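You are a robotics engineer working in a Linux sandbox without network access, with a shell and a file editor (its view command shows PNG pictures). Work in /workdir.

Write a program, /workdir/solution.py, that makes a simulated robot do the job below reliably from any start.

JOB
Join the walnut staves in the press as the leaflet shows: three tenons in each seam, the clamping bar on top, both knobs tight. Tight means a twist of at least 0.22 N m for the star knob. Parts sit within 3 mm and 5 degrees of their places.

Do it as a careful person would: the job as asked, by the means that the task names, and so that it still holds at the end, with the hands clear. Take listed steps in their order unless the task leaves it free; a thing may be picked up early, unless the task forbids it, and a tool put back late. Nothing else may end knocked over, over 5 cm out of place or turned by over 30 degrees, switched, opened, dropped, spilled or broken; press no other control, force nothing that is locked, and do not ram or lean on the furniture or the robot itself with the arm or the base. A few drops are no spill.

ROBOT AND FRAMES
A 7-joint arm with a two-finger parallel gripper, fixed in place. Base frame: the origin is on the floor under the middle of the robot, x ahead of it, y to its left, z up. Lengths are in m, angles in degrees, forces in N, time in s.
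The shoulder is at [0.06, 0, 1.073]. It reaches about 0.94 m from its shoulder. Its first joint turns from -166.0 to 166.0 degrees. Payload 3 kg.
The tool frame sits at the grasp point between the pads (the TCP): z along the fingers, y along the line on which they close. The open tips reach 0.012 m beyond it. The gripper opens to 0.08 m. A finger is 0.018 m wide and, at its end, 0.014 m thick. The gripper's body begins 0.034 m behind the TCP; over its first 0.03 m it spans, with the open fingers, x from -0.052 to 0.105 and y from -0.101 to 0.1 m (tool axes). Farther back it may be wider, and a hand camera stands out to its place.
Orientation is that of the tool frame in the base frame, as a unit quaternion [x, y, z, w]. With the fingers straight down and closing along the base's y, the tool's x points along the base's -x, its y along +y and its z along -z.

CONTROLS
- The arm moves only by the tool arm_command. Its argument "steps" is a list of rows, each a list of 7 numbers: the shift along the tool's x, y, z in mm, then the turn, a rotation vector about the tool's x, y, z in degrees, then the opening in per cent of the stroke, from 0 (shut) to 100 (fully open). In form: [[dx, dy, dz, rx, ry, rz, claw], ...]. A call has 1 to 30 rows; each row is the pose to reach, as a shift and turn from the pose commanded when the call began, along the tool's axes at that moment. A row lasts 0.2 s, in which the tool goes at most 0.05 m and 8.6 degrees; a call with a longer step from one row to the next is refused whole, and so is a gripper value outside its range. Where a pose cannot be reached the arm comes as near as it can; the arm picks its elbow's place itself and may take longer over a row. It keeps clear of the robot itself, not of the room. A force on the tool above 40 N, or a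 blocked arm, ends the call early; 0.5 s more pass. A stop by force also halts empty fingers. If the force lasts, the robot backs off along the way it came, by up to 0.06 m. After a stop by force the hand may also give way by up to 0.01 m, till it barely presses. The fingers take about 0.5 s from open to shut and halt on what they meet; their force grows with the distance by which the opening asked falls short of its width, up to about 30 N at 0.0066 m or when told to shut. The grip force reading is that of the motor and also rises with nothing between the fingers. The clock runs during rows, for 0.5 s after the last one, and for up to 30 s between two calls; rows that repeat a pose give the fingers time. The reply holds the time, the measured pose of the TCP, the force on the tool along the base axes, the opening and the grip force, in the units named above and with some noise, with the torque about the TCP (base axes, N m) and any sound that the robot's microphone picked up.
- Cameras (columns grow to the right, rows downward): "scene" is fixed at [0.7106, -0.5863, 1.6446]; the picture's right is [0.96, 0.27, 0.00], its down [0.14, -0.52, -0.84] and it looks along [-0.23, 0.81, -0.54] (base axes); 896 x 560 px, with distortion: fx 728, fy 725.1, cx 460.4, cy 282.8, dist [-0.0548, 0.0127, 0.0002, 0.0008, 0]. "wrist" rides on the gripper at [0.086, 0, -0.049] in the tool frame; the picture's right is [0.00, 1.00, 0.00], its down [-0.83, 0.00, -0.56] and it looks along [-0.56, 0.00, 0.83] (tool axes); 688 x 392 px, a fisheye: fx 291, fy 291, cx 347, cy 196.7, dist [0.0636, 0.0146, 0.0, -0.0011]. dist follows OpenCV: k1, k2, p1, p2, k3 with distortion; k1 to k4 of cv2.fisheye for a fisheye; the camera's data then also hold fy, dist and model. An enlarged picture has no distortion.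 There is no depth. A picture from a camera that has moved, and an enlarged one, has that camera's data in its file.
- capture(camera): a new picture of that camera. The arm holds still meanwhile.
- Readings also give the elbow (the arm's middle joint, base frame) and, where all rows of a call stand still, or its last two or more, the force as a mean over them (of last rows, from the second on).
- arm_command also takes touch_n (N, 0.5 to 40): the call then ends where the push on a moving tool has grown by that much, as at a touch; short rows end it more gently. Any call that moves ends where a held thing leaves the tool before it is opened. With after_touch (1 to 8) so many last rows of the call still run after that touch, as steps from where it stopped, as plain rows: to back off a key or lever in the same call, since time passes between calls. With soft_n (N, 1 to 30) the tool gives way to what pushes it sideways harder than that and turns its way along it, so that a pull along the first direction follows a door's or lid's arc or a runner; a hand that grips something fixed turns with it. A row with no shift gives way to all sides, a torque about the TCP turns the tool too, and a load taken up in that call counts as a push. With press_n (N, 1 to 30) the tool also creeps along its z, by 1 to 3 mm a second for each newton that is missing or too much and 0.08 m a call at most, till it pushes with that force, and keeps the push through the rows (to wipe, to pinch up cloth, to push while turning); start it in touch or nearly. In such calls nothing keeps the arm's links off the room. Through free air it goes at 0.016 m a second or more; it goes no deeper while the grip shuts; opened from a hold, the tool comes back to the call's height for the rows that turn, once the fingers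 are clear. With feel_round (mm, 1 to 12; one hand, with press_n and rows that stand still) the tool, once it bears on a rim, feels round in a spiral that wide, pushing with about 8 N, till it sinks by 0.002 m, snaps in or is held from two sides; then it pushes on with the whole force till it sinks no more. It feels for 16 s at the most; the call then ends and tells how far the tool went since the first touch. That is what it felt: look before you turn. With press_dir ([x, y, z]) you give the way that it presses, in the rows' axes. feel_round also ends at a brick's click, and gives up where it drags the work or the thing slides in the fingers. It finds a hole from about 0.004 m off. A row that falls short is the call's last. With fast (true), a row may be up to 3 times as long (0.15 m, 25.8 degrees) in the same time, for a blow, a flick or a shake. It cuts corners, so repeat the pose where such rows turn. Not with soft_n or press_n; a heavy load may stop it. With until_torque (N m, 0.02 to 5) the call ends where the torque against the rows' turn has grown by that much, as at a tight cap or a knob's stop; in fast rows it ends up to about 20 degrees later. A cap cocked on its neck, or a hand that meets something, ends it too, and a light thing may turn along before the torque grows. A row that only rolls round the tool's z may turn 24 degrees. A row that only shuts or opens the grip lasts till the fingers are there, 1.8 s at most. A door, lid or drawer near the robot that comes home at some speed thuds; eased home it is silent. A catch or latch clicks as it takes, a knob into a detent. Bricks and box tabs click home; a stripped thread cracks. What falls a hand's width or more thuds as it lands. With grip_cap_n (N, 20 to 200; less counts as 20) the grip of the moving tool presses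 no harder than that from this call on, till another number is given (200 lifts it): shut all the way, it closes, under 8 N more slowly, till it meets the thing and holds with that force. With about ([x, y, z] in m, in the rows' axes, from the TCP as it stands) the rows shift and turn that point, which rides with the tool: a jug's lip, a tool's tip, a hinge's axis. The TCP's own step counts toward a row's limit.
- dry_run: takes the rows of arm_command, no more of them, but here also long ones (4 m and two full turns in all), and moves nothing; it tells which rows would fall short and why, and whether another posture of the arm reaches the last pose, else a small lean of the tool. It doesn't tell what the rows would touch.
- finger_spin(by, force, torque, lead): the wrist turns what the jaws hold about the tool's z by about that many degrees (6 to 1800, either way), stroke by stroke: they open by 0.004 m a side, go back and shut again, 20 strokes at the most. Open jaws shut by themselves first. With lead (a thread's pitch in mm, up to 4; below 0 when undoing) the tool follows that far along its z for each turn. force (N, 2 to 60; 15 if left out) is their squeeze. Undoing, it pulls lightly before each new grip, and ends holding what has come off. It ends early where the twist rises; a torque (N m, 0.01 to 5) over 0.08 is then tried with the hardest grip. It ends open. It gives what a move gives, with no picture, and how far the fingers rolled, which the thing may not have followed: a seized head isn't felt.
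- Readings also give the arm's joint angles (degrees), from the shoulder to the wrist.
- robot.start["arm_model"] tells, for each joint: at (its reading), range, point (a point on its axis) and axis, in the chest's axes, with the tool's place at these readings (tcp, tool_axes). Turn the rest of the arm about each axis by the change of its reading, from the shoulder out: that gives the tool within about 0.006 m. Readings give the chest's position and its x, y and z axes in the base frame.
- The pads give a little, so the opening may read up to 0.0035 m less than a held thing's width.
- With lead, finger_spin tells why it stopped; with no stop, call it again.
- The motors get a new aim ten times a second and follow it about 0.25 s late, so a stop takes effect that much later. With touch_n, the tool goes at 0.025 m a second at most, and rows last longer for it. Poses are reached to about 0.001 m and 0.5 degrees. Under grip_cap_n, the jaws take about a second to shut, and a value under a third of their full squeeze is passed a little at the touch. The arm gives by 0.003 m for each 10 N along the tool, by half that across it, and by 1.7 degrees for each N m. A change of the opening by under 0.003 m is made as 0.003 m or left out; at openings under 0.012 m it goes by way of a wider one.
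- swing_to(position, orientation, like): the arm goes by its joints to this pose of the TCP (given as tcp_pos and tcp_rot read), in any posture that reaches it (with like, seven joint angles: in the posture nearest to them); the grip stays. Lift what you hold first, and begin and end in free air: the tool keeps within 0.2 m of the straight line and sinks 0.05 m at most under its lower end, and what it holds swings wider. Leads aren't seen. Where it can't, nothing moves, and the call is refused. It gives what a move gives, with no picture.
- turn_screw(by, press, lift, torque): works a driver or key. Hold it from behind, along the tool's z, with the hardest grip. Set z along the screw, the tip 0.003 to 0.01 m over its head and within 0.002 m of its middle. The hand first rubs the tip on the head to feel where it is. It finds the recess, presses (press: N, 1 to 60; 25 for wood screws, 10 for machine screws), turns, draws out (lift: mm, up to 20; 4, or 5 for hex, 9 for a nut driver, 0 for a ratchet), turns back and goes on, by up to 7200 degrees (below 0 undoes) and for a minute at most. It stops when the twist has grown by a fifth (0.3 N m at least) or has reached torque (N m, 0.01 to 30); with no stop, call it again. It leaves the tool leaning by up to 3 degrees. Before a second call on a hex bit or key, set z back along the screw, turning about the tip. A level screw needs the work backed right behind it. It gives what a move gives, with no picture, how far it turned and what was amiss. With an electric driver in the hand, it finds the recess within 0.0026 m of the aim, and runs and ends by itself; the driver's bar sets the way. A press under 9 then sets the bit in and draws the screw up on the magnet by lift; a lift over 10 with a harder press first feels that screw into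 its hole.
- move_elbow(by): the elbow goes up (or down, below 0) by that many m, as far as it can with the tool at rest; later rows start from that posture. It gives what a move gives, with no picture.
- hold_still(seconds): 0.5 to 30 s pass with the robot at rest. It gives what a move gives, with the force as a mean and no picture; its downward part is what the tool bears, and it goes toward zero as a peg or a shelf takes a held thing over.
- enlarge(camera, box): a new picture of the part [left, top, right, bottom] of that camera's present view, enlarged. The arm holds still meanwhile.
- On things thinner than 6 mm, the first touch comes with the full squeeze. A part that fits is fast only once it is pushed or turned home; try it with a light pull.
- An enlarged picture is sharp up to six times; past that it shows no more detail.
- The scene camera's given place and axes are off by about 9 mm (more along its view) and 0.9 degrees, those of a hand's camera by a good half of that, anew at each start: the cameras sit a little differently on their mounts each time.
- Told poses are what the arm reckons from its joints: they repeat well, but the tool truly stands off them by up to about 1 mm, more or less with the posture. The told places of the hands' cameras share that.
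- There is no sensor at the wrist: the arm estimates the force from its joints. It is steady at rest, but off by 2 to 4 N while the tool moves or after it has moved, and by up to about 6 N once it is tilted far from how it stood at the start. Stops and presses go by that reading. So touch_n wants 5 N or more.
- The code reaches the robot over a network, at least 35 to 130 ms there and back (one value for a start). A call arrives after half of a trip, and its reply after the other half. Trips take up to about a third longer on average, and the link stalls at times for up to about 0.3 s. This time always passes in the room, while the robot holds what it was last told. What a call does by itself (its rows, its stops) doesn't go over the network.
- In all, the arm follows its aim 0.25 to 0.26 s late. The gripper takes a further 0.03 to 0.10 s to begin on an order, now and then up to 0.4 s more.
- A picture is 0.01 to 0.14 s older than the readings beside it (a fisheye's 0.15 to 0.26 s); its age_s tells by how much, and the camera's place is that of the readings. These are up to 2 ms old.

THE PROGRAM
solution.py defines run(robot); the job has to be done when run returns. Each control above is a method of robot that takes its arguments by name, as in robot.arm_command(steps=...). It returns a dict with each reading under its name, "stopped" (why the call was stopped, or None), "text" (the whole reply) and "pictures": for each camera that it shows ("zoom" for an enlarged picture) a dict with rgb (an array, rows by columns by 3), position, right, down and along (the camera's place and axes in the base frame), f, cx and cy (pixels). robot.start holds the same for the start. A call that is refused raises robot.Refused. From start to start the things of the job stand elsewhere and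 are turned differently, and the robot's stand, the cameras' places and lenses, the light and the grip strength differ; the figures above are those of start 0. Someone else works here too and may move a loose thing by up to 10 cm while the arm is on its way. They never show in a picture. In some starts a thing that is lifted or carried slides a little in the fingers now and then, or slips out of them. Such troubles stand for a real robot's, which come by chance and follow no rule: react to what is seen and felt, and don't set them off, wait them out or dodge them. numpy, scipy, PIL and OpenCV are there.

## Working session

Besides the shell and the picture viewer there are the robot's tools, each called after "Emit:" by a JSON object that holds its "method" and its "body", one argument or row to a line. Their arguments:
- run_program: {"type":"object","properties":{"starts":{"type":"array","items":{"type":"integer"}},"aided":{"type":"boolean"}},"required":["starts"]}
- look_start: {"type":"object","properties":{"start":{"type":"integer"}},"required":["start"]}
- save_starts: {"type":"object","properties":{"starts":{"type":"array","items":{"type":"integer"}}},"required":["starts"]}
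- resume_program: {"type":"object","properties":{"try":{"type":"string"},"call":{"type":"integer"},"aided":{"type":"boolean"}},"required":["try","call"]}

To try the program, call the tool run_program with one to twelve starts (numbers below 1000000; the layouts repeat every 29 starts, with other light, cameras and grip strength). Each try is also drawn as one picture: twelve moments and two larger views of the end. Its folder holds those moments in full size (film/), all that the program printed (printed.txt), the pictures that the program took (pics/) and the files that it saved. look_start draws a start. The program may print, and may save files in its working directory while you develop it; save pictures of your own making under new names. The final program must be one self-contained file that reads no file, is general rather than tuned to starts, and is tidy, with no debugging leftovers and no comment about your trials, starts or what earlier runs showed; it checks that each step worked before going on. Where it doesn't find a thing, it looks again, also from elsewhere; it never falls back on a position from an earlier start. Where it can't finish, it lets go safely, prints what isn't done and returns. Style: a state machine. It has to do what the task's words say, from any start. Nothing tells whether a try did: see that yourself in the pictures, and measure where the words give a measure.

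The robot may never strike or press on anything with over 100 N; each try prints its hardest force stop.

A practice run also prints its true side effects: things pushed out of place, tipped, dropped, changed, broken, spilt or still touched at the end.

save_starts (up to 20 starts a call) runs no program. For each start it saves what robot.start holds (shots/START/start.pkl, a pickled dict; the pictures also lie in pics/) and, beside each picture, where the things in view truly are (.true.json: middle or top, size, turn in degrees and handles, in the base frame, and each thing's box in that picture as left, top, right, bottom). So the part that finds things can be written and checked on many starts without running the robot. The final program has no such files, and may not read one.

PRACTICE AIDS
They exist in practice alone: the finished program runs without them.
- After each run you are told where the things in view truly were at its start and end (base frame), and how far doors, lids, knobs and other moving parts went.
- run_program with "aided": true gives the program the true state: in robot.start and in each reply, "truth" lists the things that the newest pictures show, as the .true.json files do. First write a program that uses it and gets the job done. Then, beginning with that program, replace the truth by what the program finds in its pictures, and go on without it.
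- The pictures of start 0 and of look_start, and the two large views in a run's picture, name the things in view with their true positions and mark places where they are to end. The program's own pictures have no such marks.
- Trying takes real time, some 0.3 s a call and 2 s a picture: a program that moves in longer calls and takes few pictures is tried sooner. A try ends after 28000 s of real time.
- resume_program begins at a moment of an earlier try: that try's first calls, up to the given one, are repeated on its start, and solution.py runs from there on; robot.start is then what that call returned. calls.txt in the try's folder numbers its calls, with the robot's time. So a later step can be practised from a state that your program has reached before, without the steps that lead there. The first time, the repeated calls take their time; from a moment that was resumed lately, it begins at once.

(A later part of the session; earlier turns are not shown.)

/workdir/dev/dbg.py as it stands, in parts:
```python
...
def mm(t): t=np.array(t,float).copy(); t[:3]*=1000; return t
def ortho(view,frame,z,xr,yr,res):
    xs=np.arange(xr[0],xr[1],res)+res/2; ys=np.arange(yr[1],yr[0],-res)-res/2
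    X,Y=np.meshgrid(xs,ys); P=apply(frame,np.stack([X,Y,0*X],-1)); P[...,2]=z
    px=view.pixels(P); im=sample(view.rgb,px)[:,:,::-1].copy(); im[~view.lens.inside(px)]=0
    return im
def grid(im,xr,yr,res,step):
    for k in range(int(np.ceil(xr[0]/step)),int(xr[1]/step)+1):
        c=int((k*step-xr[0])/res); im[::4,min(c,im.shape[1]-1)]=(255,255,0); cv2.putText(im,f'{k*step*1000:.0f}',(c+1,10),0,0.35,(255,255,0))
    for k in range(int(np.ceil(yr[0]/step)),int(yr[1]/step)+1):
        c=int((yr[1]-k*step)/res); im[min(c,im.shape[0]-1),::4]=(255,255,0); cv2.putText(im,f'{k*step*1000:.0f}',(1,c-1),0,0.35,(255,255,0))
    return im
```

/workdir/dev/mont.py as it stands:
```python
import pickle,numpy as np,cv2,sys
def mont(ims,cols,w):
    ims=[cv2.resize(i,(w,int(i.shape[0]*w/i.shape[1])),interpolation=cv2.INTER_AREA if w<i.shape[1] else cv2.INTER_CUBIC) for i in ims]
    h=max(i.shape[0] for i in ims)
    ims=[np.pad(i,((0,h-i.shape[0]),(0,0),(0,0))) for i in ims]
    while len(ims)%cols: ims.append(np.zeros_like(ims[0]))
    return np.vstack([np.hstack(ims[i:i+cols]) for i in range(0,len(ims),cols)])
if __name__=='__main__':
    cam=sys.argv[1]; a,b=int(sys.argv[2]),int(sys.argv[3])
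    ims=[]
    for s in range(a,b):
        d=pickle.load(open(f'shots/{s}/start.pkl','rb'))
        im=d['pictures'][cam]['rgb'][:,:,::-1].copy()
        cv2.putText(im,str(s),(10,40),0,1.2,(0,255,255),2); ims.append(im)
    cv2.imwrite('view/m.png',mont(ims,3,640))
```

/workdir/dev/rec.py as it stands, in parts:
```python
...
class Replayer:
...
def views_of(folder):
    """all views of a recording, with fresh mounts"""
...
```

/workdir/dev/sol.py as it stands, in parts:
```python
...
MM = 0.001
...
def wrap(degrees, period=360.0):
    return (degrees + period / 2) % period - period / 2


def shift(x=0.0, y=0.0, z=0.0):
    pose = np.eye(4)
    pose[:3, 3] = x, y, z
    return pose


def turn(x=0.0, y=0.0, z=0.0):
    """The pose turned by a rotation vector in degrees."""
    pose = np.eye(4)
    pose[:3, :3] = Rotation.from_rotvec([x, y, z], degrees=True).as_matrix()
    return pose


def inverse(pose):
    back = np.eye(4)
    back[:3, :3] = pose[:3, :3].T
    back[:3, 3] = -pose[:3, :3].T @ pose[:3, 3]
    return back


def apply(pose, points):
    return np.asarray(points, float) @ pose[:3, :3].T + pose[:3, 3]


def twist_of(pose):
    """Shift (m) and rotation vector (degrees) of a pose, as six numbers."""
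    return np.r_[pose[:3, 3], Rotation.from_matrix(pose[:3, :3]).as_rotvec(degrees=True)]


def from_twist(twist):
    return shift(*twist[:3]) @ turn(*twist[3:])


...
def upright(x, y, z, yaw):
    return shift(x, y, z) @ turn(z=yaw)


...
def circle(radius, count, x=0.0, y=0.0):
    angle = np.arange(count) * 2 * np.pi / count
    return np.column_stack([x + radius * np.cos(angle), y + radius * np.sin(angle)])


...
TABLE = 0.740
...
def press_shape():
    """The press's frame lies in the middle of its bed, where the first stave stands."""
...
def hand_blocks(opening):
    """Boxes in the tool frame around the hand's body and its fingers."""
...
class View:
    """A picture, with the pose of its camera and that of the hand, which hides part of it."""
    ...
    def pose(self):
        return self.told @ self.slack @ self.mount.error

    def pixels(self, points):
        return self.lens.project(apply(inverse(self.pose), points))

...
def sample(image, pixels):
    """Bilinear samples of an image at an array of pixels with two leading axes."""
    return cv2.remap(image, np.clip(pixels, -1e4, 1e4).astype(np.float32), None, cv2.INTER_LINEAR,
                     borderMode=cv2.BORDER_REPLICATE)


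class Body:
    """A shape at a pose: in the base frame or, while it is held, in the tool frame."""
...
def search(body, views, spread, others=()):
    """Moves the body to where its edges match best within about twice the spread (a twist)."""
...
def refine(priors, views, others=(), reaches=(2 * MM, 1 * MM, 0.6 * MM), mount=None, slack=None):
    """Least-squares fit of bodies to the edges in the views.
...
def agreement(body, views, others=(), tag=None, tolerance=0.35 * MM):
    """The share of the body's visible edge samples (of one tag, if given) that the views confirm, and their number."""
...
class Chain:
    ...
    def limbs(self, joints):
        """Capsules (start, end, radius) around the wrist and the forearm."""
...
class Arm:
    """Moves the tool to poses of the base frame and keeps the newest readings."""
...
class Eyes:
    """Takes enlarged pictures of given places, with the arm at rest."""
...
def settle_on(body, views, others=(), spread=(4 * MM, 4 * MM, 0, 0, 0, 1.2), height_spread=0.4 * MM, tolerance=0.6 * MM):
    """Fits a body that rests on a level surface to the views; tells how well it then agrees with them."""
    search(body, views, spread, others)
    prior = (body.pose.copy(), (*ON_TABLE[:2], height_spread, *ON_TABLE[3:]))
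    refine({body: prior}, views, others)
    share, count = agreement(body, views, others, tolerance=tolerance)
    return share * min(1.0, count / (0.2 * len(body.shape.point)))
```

```bash
cd /workdir; cat > dev/cal.py <<'E'
from dbg import *
import rec,time
SLACK=(0.3*MM,)*3+(0.03,)*3
def lock_on(view,body,spread):
    seen=Body(body.shape,body.pose.copy())
    search(seen,[view],spread)
    refine({seen:(seen.pose.copy(),(10*MM,10*MM,10*MM,0.7,0.7,2))},[view],reaches=(3*MM,1.5*MM))
    view.slack=inverse(view.told)@body.pose@inverse(seen.pose)@view.pose@inverse(view.mount.error)
def calibrate(f,verbose=True):
    V,eyes,arm=rec.views_of(f); P=pickle.load(open(f+'/P.pkl','rb'))
    W=[v for v in V if v.on_wrist]; C=W[-6:]; S=W[-9:-6]
    press=Body(press_shape(),P.copy()); m=eyes.mount['wrist']
    t=time.time()
    prior=(P.copy(),(15*MM,15*MM,0.5*MM,0.05,0.05,2))
    for v in [S[1]]+C: lock_on(v,press,(9*MM,9*MM,6*MM,0.4,0.4,0.8))
    refine({press:prior},[S[1]]+C,reaches=(3*MM,1.5*MM,1*MM,0.6*MM),mount=m,slack=SLACK)
    if verbose: print(f,'mount',mm(twist_of(m.error)),'press',mm(twist_of(press.pose))[[0,1,2,5]],np.array([agreement(press,[v])[0] for v in C]),round(time.time()-t,1))
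    if verbose: print('   slack',np.std([mm(twist_of(v.slack)) for v in C],axis=0))
    sc=[v for v in V if not v.on_wrist]
    if sc:
        v=sc[0]; lock_on(v,press,(12*MM,12*MM,12*MM,0.5,0.5,0.5))
        refine({press:(press.pose.copy(),(1e-6,)*3+(1e-4,)*3)},sc,reaches=(3*MM,2*MM,1*MM),mount=v.mount,slack=(1e-5,)*3+(1e-3,)*3)
        if verbose: print('   scene',mm(twist_of(v.mount.error)),agreement(press,sc,tolerance=0.7*MM))
    return V,eyes,arm,press
if __name__=='__main__':
    for f in sys.argv[1:]: calibrate(f)
E
python3 dev/cal.py runs/008_*
cat > dev/show2.py <<'E'
from cal import *
ims=[]
for f in sys.argv[1:]:
    V,eyes,arm,press=calibrate(f,False)
    r=rec.Replayer(f)
    sc=View(r.start['pictures']['scene'],eyes.mount['scene'],arm.pose,0.08)
    cv2.imwrite('view/s_%s.png'%f.split('_')[-1],sc.rgb[:,:,::-1])
    S=[v for v in V if v.on_wrist][-9:-6]
    xr=(-0.7,0.6); yr=(-0.3,0.5); res=0.0017
    o=[ortho(v,press.pose,TABLE,xr,yr,res) for v in S]
    im=o[1].copy()
    for k in (0,2): m=im.sum(2)==0; im[m]=o[k][m]
    ims.append(grid(im,xr,yr,res,0.1))
cv2.imwrite('view/a.png',np.vstack([np.hstack(ims[i:i+2]) for i in range(0,len(ims),2)]))
E
python3 dev/show2.py runs/008_*
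```

```text
runs/008_start0 mount [-6.134 -2.848 -5.855 -0.445 -0.219  0.246] press [424.048 579.878 758.026 -44.934] [0.965 1.    0.968 0.973 0.99  0.984] 0.4
   slack [0.021 0.1   0.144 0.008 0.005 0.006]
   scene [-2.043 -6.827 -4.317  0.327 -0.084  0.138] (np.float64(0.9470383275261324), np.int64(1007))
runs/008_start19 mount [  0.405   1.194 -11.017   0.226   0.274  -0.304] press [611.428  59.901 757.807 -89.851] [0.939 0.947 0.96  0.978 0.962 0.96 ] 0.4
   slack [0.096 0.192 0.162 0.012 0.011 0.007]
   scene [ 2.214 -7.365 -2.962 -0.501 -0.012 -0.88 ] (np.float64(0.9593318809005084), np.int64(979))
runs/008_start22 mount [ 0.729  4.646 -0.098  0.116  0.431  0.038] press [ 581.313 -355.284  758.041 -135.035] [0.952 1.    0.982 0.99  1.    0.996] 0.4
   slack [0.073 0.091 0.084 0.004 0.007 0.004]
   scene [-0.722 -1.426 -3.518 -0.402 -0.198 -0.504] (np.float64(0.9644927536231884), np.int64(978))
runs/008_start3 mount [ 1.322  3.619 -6.152 -0.02  -0.643 -0.068] press [390.302 545.508 757.983 -45.015] [0.962 1.    0.95  0.968 0.99  0.982] 0.3
   slack [0.067 0.115 0.105 0.009 0.006 0.003]
   scene [ -6.08   -4.098 -10.185  -0.368  -0.278   0.543] (np.float64(0.9496503496503497), np.int64(1001))
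runs/008_start5 mount [-1.806 -3.24   4.812 -0.407 -0.648 -0.445] press [562.145  10.207 758.034 -89.984] [0.954 1.    0.964 0.904 0.978 0.968] 0.4
   slack [0.124 0.177 0.164 0.011 0.01  0.005]
   scene [ 5.511 -5.746 16.989 -0.548 -0.023  0.917] (np.float64(0.9603616133518776), np.int64(1008))
runs/008_start9 mount [ 0.442 -0.215 -3.937 -0.474  0.232  0.748] press [ 616.806 -390.76   758.011 -135.084] [0.957 1.    0.969 0.98  1.    0.985] 0.4
   slack [0.063 0.103 0.073 0.007 0.006 0.003]
   scene [-15.686 -12.433  -6.352   0.242  -0.554  -0.673] (np.float64(0.7930283224400871), np.int64(975))
```

View /workdir/view/a.png

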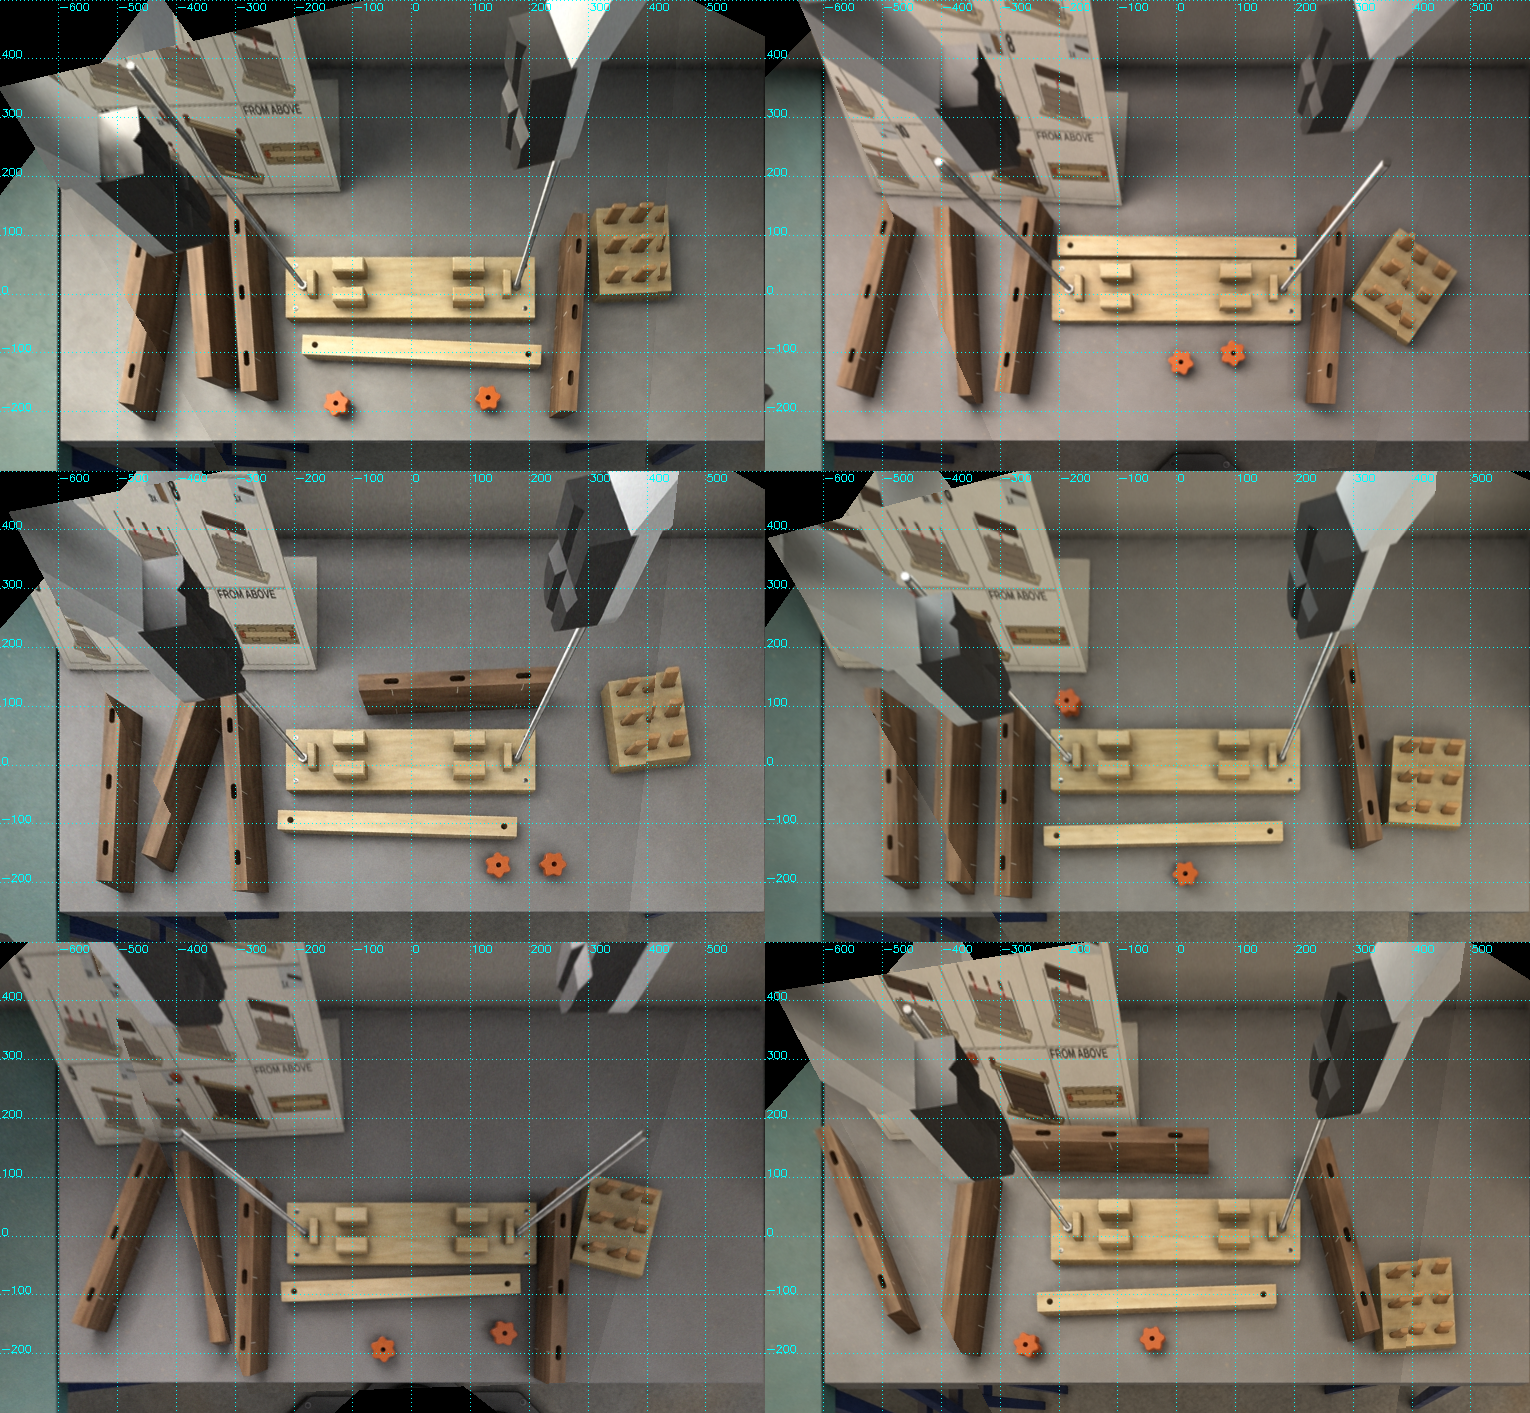

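```bash
cd /workdir
cat > dev/leaf.py <<'E'
from cal import *
from scipy.optimize import least_squares
f='runs/008_start0'
V,eyes,arm,press=calibrate(f,False)
r=rec.Replayer(f)
sc=View(r.start['pictures']['scene'],eyes.mount['scene'],arm.pose,0.08)
px=np.array([(479,121),(579,176),(519.5,296)])
def corners(p):
    x,y,yaw,W,H,lean=p
    L=press.pose@upright(x,y,-0.018,yaw)@turn(x=-lean)
    return apply(L,[(-W,0,H),(0,0,H),(0,0,0)])
s=least_squares(lambda p:(sc.pixels(corners(p))-px).ravel(),[-0.125,0.175,1,0.42,0.3,20]); print(s.x,s.fun)
s=least_squares(lambda p:np.r_[(sc.pixels(corners(p))-px).ravel(),(p[0]+0.125)*1000,(p[1]-0.175)*1000],[-0.125,0.175,1,0.42,0.3,20]); print(s.x,s.fun)
im=cv2.resize(sc.rgb[100:320,400:620,::-1],None,fx=3,fy=3,interpolation=cv2.INTER_CUBIC); cv2.imwrite('view/a.png',im)
E
python3 dev/leaf.py
```

```text
[-0.118  0.174  1.434  0.409  0.302 28.643] [0. 0. 0. 0. 0. 0.]
[-0.124  0.175  1.434  0.412  0.3   29.633] [ 0.    -0.     0.     0.    -0.989 -1.557  0.56   0.178]
```

View /workdir/view/a.png

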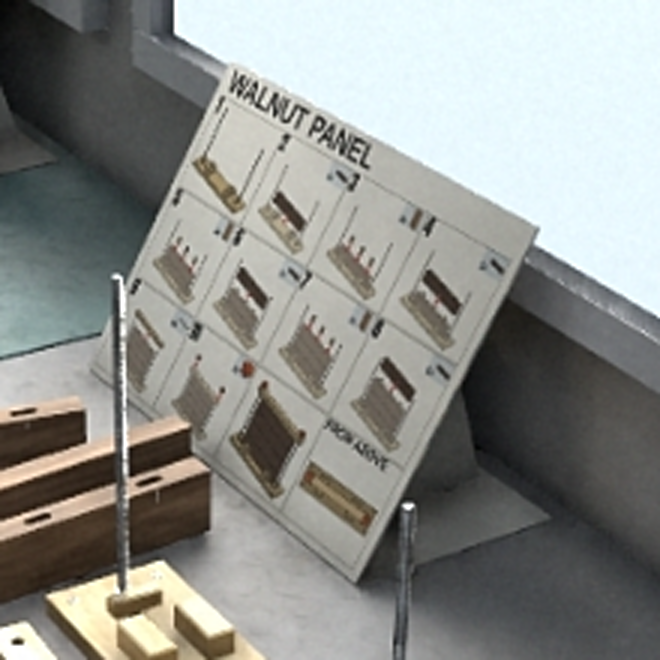

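```bash
cd /workdir; cat > dev/layouts.py <<'E'
from cal import *
import json,itertools
from scipy.optimize import least_squares
out={}
PRESS=press_shape()
for s in range(29):
    st=pickle.load(open(f'shots/{s}/start.pkl','rb'))
    T=json.load(open(f'shots/{s}/pics/000_scene.true.json'))['things']
    W=json.load(open(f'shots/{s}/pics/000_wrist.true.json'))['things']
    class R: start=st
    arm=Arm(R); eyes=Eyes(R,arm)
    v=View(st['pictures']['scene'],eyes.mount['scene'],arm.pose,0.08)
    def res(p):
        v.mount.error=from_twist(p); r=[]
        for t in T:
            if 'knob' in t['name']: continue
            c=apply(upright(*t['centre'],t['yaw']),np.array(list(itertools.product((-.5,.5),repeat=3)))*t['size'])
            px=v.pixels(c); b=np.r_[px.min(0),px.max(0)]
            r+=list(np.clip(b,0,[896,560,896,560])-t['box'])
        return np.r_[r,p/[0.012,0.012,0.012,1,1,1]]
    p=least_squares(res,np.zeros(6),loss='soft_l1',x_scale=[.01]*3+[1]*3).x; res(p)
    allT=list({tuple(t['centre']):t for t in T+W}.values())
    bar=[t for t in allT if 'bar' in t['name']]
    best=(0,None)
    if bar:
        bar=bar[0]; yaw=min((-45,-90,-135),key=lambda y:abs(wrap(y-bar['yaw'],180)))
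    else: print('no bar',s); continue
    B=upright(*bar['centre'][:2],0.758,yaw)
    for dx in (-0.06,-0.03,0,0.03,0.06):
        for dy in (-0.09,-0.07,0.07,0.09,0.11,0.13,0.16):
            b=Body(PRESS,B@shift(dx,dy)); q=settle_on(b,[v],spread=(8*MM,8*MM,0,0,0,0.01),tolerance=1.5*MM)
            if q>best[0]: best=(q,b.pose)
    P=upright(*best[1][:2,3],0.758,yaw); out[s]=(P,allT)
    print(s,round(best[0],2),P[:2,3],yaw,len(allT),'robot in P',apply(inverse(P),arm.chain.shoulder),flush=True)
pickle.dump(out,open('dev/layouts.pkl','wb'))
E
python3 dev/layouts.py
cat > dev/layouts2.py <<'E'
from dbg import *
L=pickle.load(open('dev/layouts.pkl','rb'))
ims=[]
for s,(P,T) in L.items():
    k=250; im=np.full((190,310,3),255,np.uint8)
    def poly(pose,l,w,c,fill=True):
        p=apply(pose,np.array([(-1,-1,0),(1,-1,0),(1,1,0),(-1,1,0)])*[l/2,w/2,0]); q=np.rint(np.c_[155+p[:,0]*k,100-p[:,1]*k]*16).astype(np.int32)
        cv2.fillPoly(im,[q],c,cv2.LINE_AA,4) if fill else cv2.polylines(im,[q],True,c,1,cv2.LINE_AA,4)
    poly(shift(0,0.067),1.2,0.635,(0,0,0),False); poly(np.eye(4),0.409,0.1,(120,200,220)); poly(shift(-0.34,0.24),0.42,0.15,(200,200,200))
    sh=apply(inverse(P),[0.06,0,1]); cv2.circle(im,(int(155+sh[0]*k),int(100-sh[1]*k)),int(0.8*k),(255,150,150),1); cv2.circle(im,(int(155+sh[0]*k),int(100-sh[1]*k)),int(0.33*k),(255,150,150),1)
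    for t in T:
        c={'o':(0,0,140),'i':(30,80,140),'m':(0,170,200),'s':(0,100,255)}[t['name'][0]]
        poly(inverse(P)@upright(*t['centre'],t['yaw']),*t['size'][:2],c)
    cv2.putText(im,str(s),(270,25),0,0.6,(0,0,0)); ims.append(im)
while len(ims)%5: ims.append(ims[0]*0)
cv2.imwrite('view/a.png',np.vstack([np.hstack(ims[i:i+5]) for i in range(0,len(ims),5)]))
E
python3 dev/layouts2.py
```

```text
0 0.91 [0.425 0.58 ] -45 16 robot in P [ 0.152 -0.669  0.315]
1 0.95 [0.563 0.061] -90 16 robot in P [ 0.061 -0.503  0.315]
2 0.88 [0.355 0.441] -45 16 robot in P [ 0.103 -0.521  0.315]
3 0.94 [0.391 0.547] -45 16 robot in P [ 0.153 -0.62   0.315]
4 0.88 [0.32  0.547] -45 16 robot in P [ 0.203 -0.571  0.315]
5 0.9 [0.562 0.011] -90 16 robot in P [ 0.011 -0.503  0.315]
6 0.95 [0.283 0.511] -45 16 robot in P [ 0.204 -0.519  0.315]
7 0.94 [0.426 0.441] -45 16 robot in P [ 0.053 -0.57   0.315]
8 0.83 [0.462 0.476] -45 16 robot in P [ 0.052 -0.621  0.315]
9 0.94 [ 0.616 -0.39 ] -135 16 robot in P [ 0.118 -0.669  0.315]
10 0.91 [0.661 0.061] -90 16 robot in P [ 0.061 -0.601  0.315]
11 0.94 [0.425 0.582] -45 16 robot in P [ 0.153 -0.67   0.315]
12 0.93 [0.613 0.21 ] -90 16 robot in P [ 0.21  -0.553  0.315]
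13 0.87 [0.561 0.21 ] -90 16 robot in P [ 0.21  -0.501  0.315]
14 0.88 [0.356 0.441] -45 16 robot in P [ 0.103 -0.521  0.315]
15 0.95 [0.32  0.476] -45 16 robot in P [ 0.153 -0.52   0.315]
16 0.86 [0.354 0.511] -45 16 robot in P [ 0.153 -0.569  0.315]
17 0.94 [0.462 0.476] -45 16 robot in P [ 0.053 -0.621  0.315]
18 0.89 [0.563 0.06 ] -90 16 robot in P [ 0.06  -0.503  0.315]
19 0.91 [0.611 0.061] -90 16 robot in P [ 0.06  -0.551  0.315]
20 0.79 [0.356 0.512] -45 16 robot in P [ 0.153 -0.571  0.315]
21 0.85 [0.613 0.01 ] -90 16 robot in P [ 0.01  -0.553  0.315]Traceback (most recent call last):
  File "/workdir/dev/layouts.py", line 21, in <module>
    p=least_squares(res,np.zeros(6),loss='soft_l1',x_scale=[.01]*3+[1]*3).x; res(p)
      ~~~~~~~~~~~~~^^^^^^^^^^^^^^^^^^^^^^^^^^^^^^^^^^^^^^^^^^^^^^^^^^^^^^
    return func(*args, **kwargs)
    vector_fun = VectorFunction(
        fun_wrapped,
    ...<6 lines>...
        workers=workers
    )
    self._update_fun()
    ~~~~~~~~~~~~~~~~^^
    self.f = self.fun_wrapped(xp_copy(self.x))
             ~~~~~~~~~~~~~~~~^^^^^^^^^^^^^^^^^
    return np.atleast_1d(self.fun(x))
                         ~~~~~~~~^^^
    return self.f(x, *self.args, **self.kwargs)
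           ~~~~~~^^^^^^^^^^^^^^^^^^^^^^^^^^^^^^
  File "/workdir/dev/layouts.py", line 19, in res
    r+=list(np.clip(b,0,[896,560,896,560])-t['box'])
                                           ~^^^^^^^
KeyError: 'box'
Traceback (most recent call last):
  File "/workdir/dev/layouts2.py", line 2, in <module>
    L=pickle.load(open('dev/layouts.pkl','rb'))
                  ~~~~^^^^^^^^^^^^^^^^^^^^^^^^
FileNotFoundError: [Errno 2] No such file or directory: 'dev/layouts.pkl'
```

View /workdir/view/a.png

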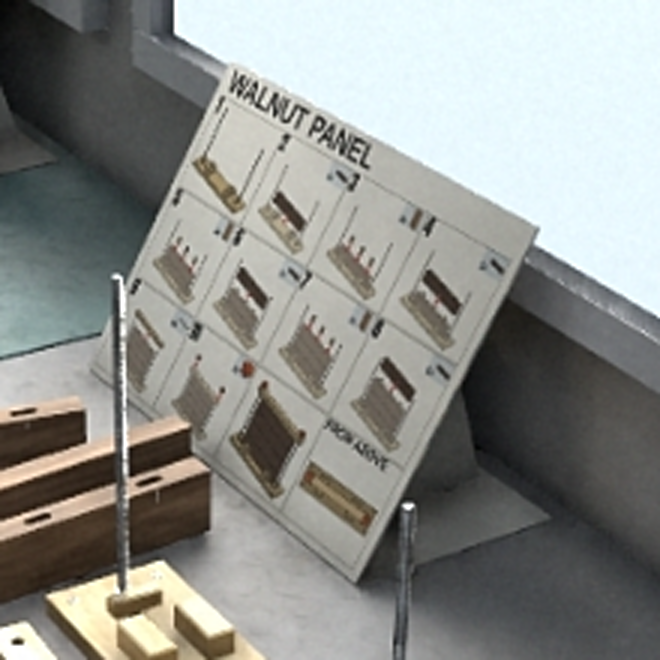

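```bash
cd /workdir; sed -i "s/if 'knob' in t\['name'\]: continue/if 'knob' in t['name'] or 'box' not in t: continue/" dev/layouts.py; python3 dev/layouts.py | tail -7 && python3 dev/layouts2.py
```

```text
22 0.87 [ 0.582 -0.355] -135 16 robot in P [ 0.119 -0.62   0.315]
23 0.88 [0.462 0.547] -45 16 robot in P [ 0.102 -0.671  0.315]
24 0.92 [0.354 0.512] -45 16 robot in P [ 0.154 -0.57   0.315]
25 0.91 [0.389 0.474] -45 16 robot in P [ 0.102 -0.568  0.315]
26 0.95 [0.39  0.476] -45 16 robot in P [ 0.103 -0.57   0.315]
27 0.89 [0.425 0.511] -45 16 robot in P [ 0.103 -0.619  0.315]
28 0.93 [0.462 0.547] -45 16 robot in P [ 0.102 -0.671  0.315]
```

View /workdir/view/a.png

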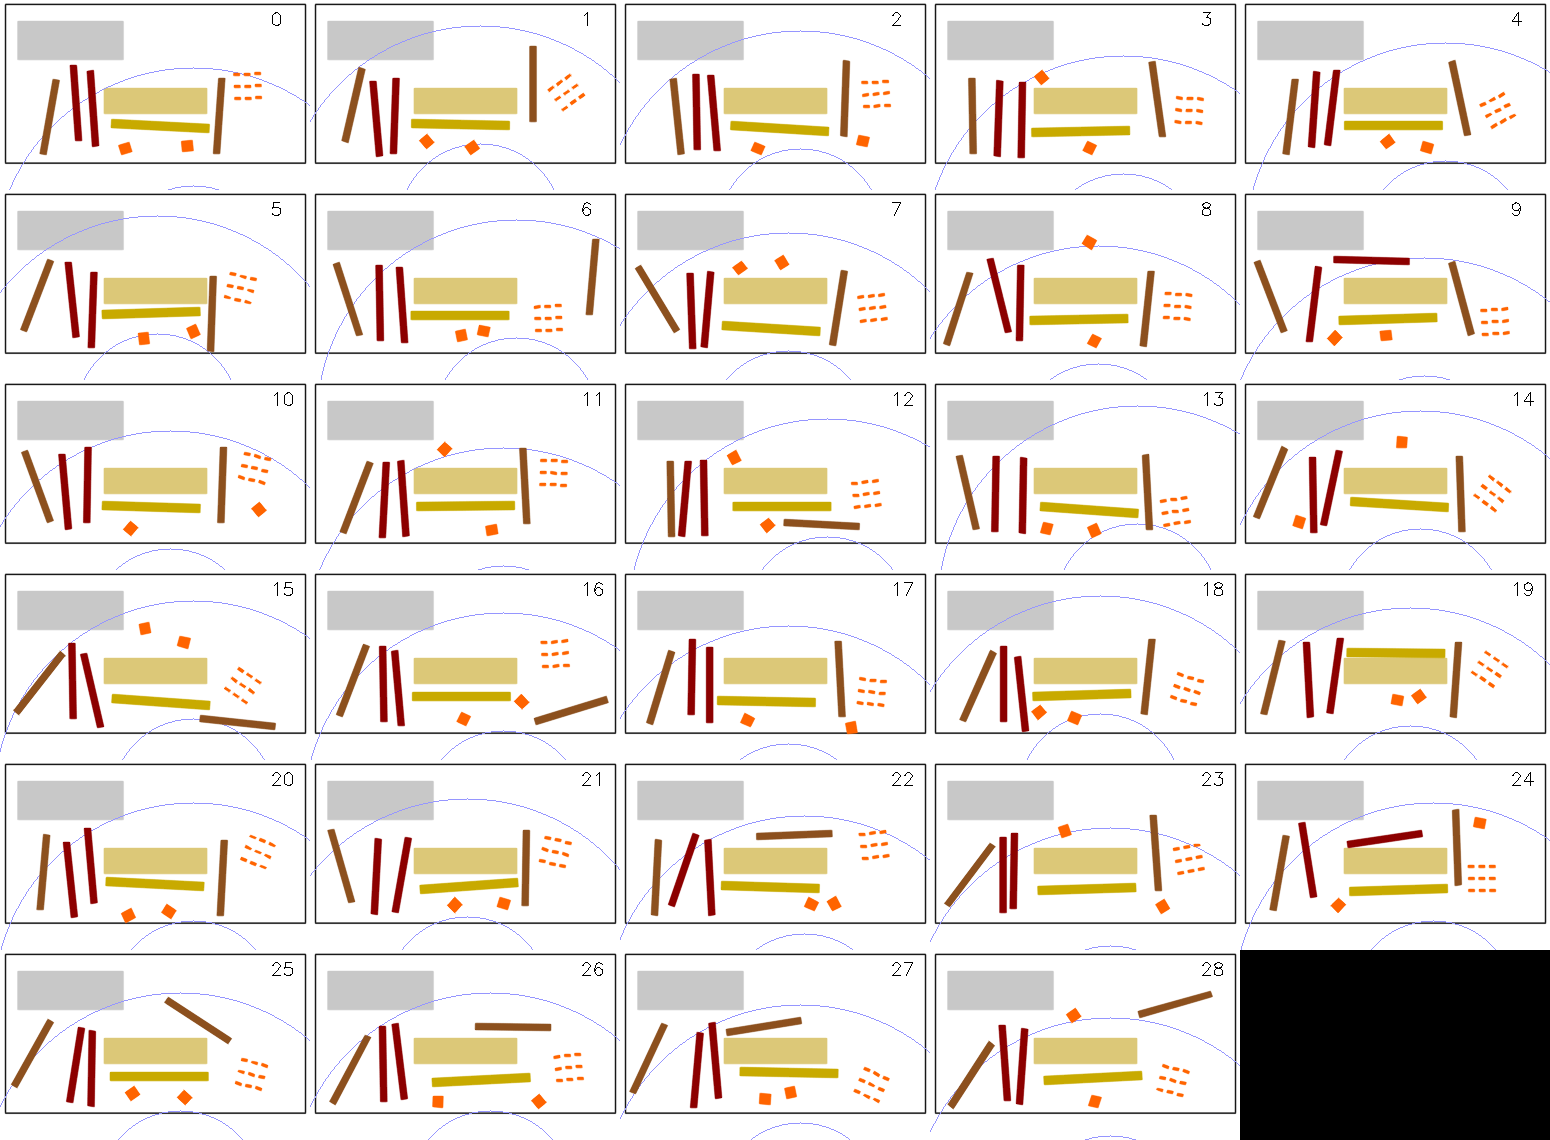

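```bash
cd /workdir; cat > dev/leaf.py <<'E'
from cal import *
ims=[]
for f,k,(x,y,yaw) in (('runs/008_start0',1,(-0.125,0.175,1.4)),('runs/008_start5',1,(-0.116,0.177,3)),('runs/008_start19',1,(-0.096,0.151,-3))):
    V,eyes,arm,press=calibrate(f,False)
    S=[v for v in V if v.on_wrist][-9:-6]
    L=press.pose@upright(x,y,-0.018,yaw)@turn(x=60)
    xr=(-0.45,0.03); yr=(-0.03,0.33); res=0.001
    ims.append(grid(ortho(S[k],L,0,xr,yr,res) if 0 else (lambda P:sample(S[k].rgb,S[k].pixels(P))[:,:,::-1].copy())(apply(L,np.stack([*np.meshgrid(np.arange(*xr,res),np.arange(yr[1],yr[0],-res)),np.zeros((360,480))],-1))),xr,yr,res,0.05))
    if f.endswith('t0'):
        sc=View(rec.Replayer(f).start['pictures']['scene'],eyes.mount['scene'],arm.pose,0.08)
        ims.append(grid((lambda P:sample(sc.rgb,sc.pixels(P))[:,:,::-1].copy())(apply(L,np.stack([*np.meshgrid(np.arange(*xr,res),np.arange(yr[1],yr[0],-res)),np.zeros((360,480))],-1))),xr,yr,res,0.05))
cv2.imwrite('view/a.png',np.vstack([np.hstack(ims[:2]),np.hstack(ims[2:])]))
print(rec.Replayer(f).start['arm_model']['range'])
E
python3 dev/leaf.py
```

```text
[[-164.0, 164.0], [-99.0, 99.0], [-164.0, 164.0], [6.0, 174.0], [-164.0, 164.0], [-33.0, 179.0], [-209.0, 119.0]]
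```

View /workdir/view/a.png

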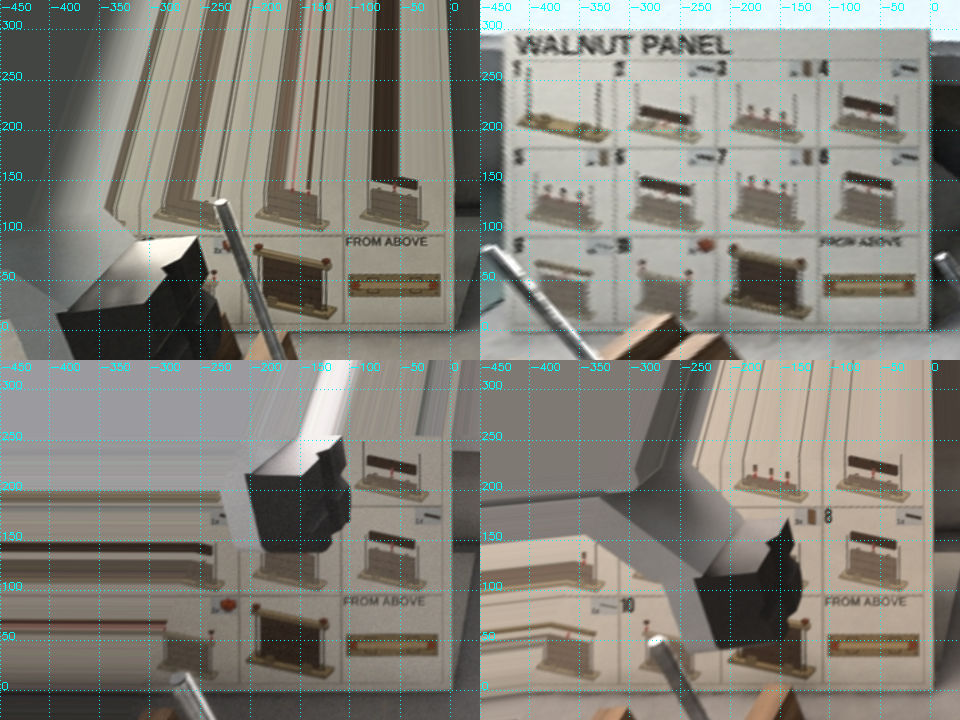

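```bash
cd /workdir; cat > dev/show3.py <<'E'
from cal import *
ims=[]
for f in ('runs/008_start3','runs/008_start19'):
    V,eyes,arm,press=calibrate(f,False)
    S=[v for v in V if v.on_wrist][-9:-6]
    xr=(0.3,1.0); yr=(-0.4,0.5); res=0.002
    ims.append(grid(ortho(S[2],press.pose,TABLE,xr,yr,res),xr,yr,res,0.1))
    print(apply(inverse(press.pose),S[2].pose[:3,3]))
    r=rec.Replayer(f)
    a=Arm(r); sc=View(r.start['pictures']['scene'],eyes.mount['scene'],a.pose,0.08)
    print('scene cam in P',apply(inverse(press.pose),sc.pose[:3,3]))
    im=sc.rgb[:,:,::-1].copy()
    for s,e,rad in a.chain.limbs(a.joints):
        for t in np.linspace(0,1,4):
            c=s+t*(e-s); d=apply(inverse(sc.pose),c)[2]; cv2.circle(im,tuple(int(x) for x in sc.pixels(c)),int(rad/d*sc.lens.focal[0]),(0,255,0),1)
    for b in np.vstack([hand_blocks(0.08),HAND_EXTRAS]):
        c=np.array(list(itertools.product(*b.T))); px=sc.pixels(apply(a.pose,c)); cv2.polylines(im,[cv2.convexHull(px.astype(np.int32))],True,(0,0,255),1)
    ims.append(cv2.resize(im,(720,450),interpolation=cv2.INTER_AREA))
cv2.imwrite('view/a.png',np.vstack([np.hstack(ims[:2]),np.hstack(ims[2:])]))
E
python3 dev/show3.py
```

```text
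[ 0.312 -0.287  0.487]
scene cam in P [-1.108 -0.553  0.951]
[ 0.261 -0.249  0.491]
scene cam in P [ 0.776 -0.615  1.162]
```

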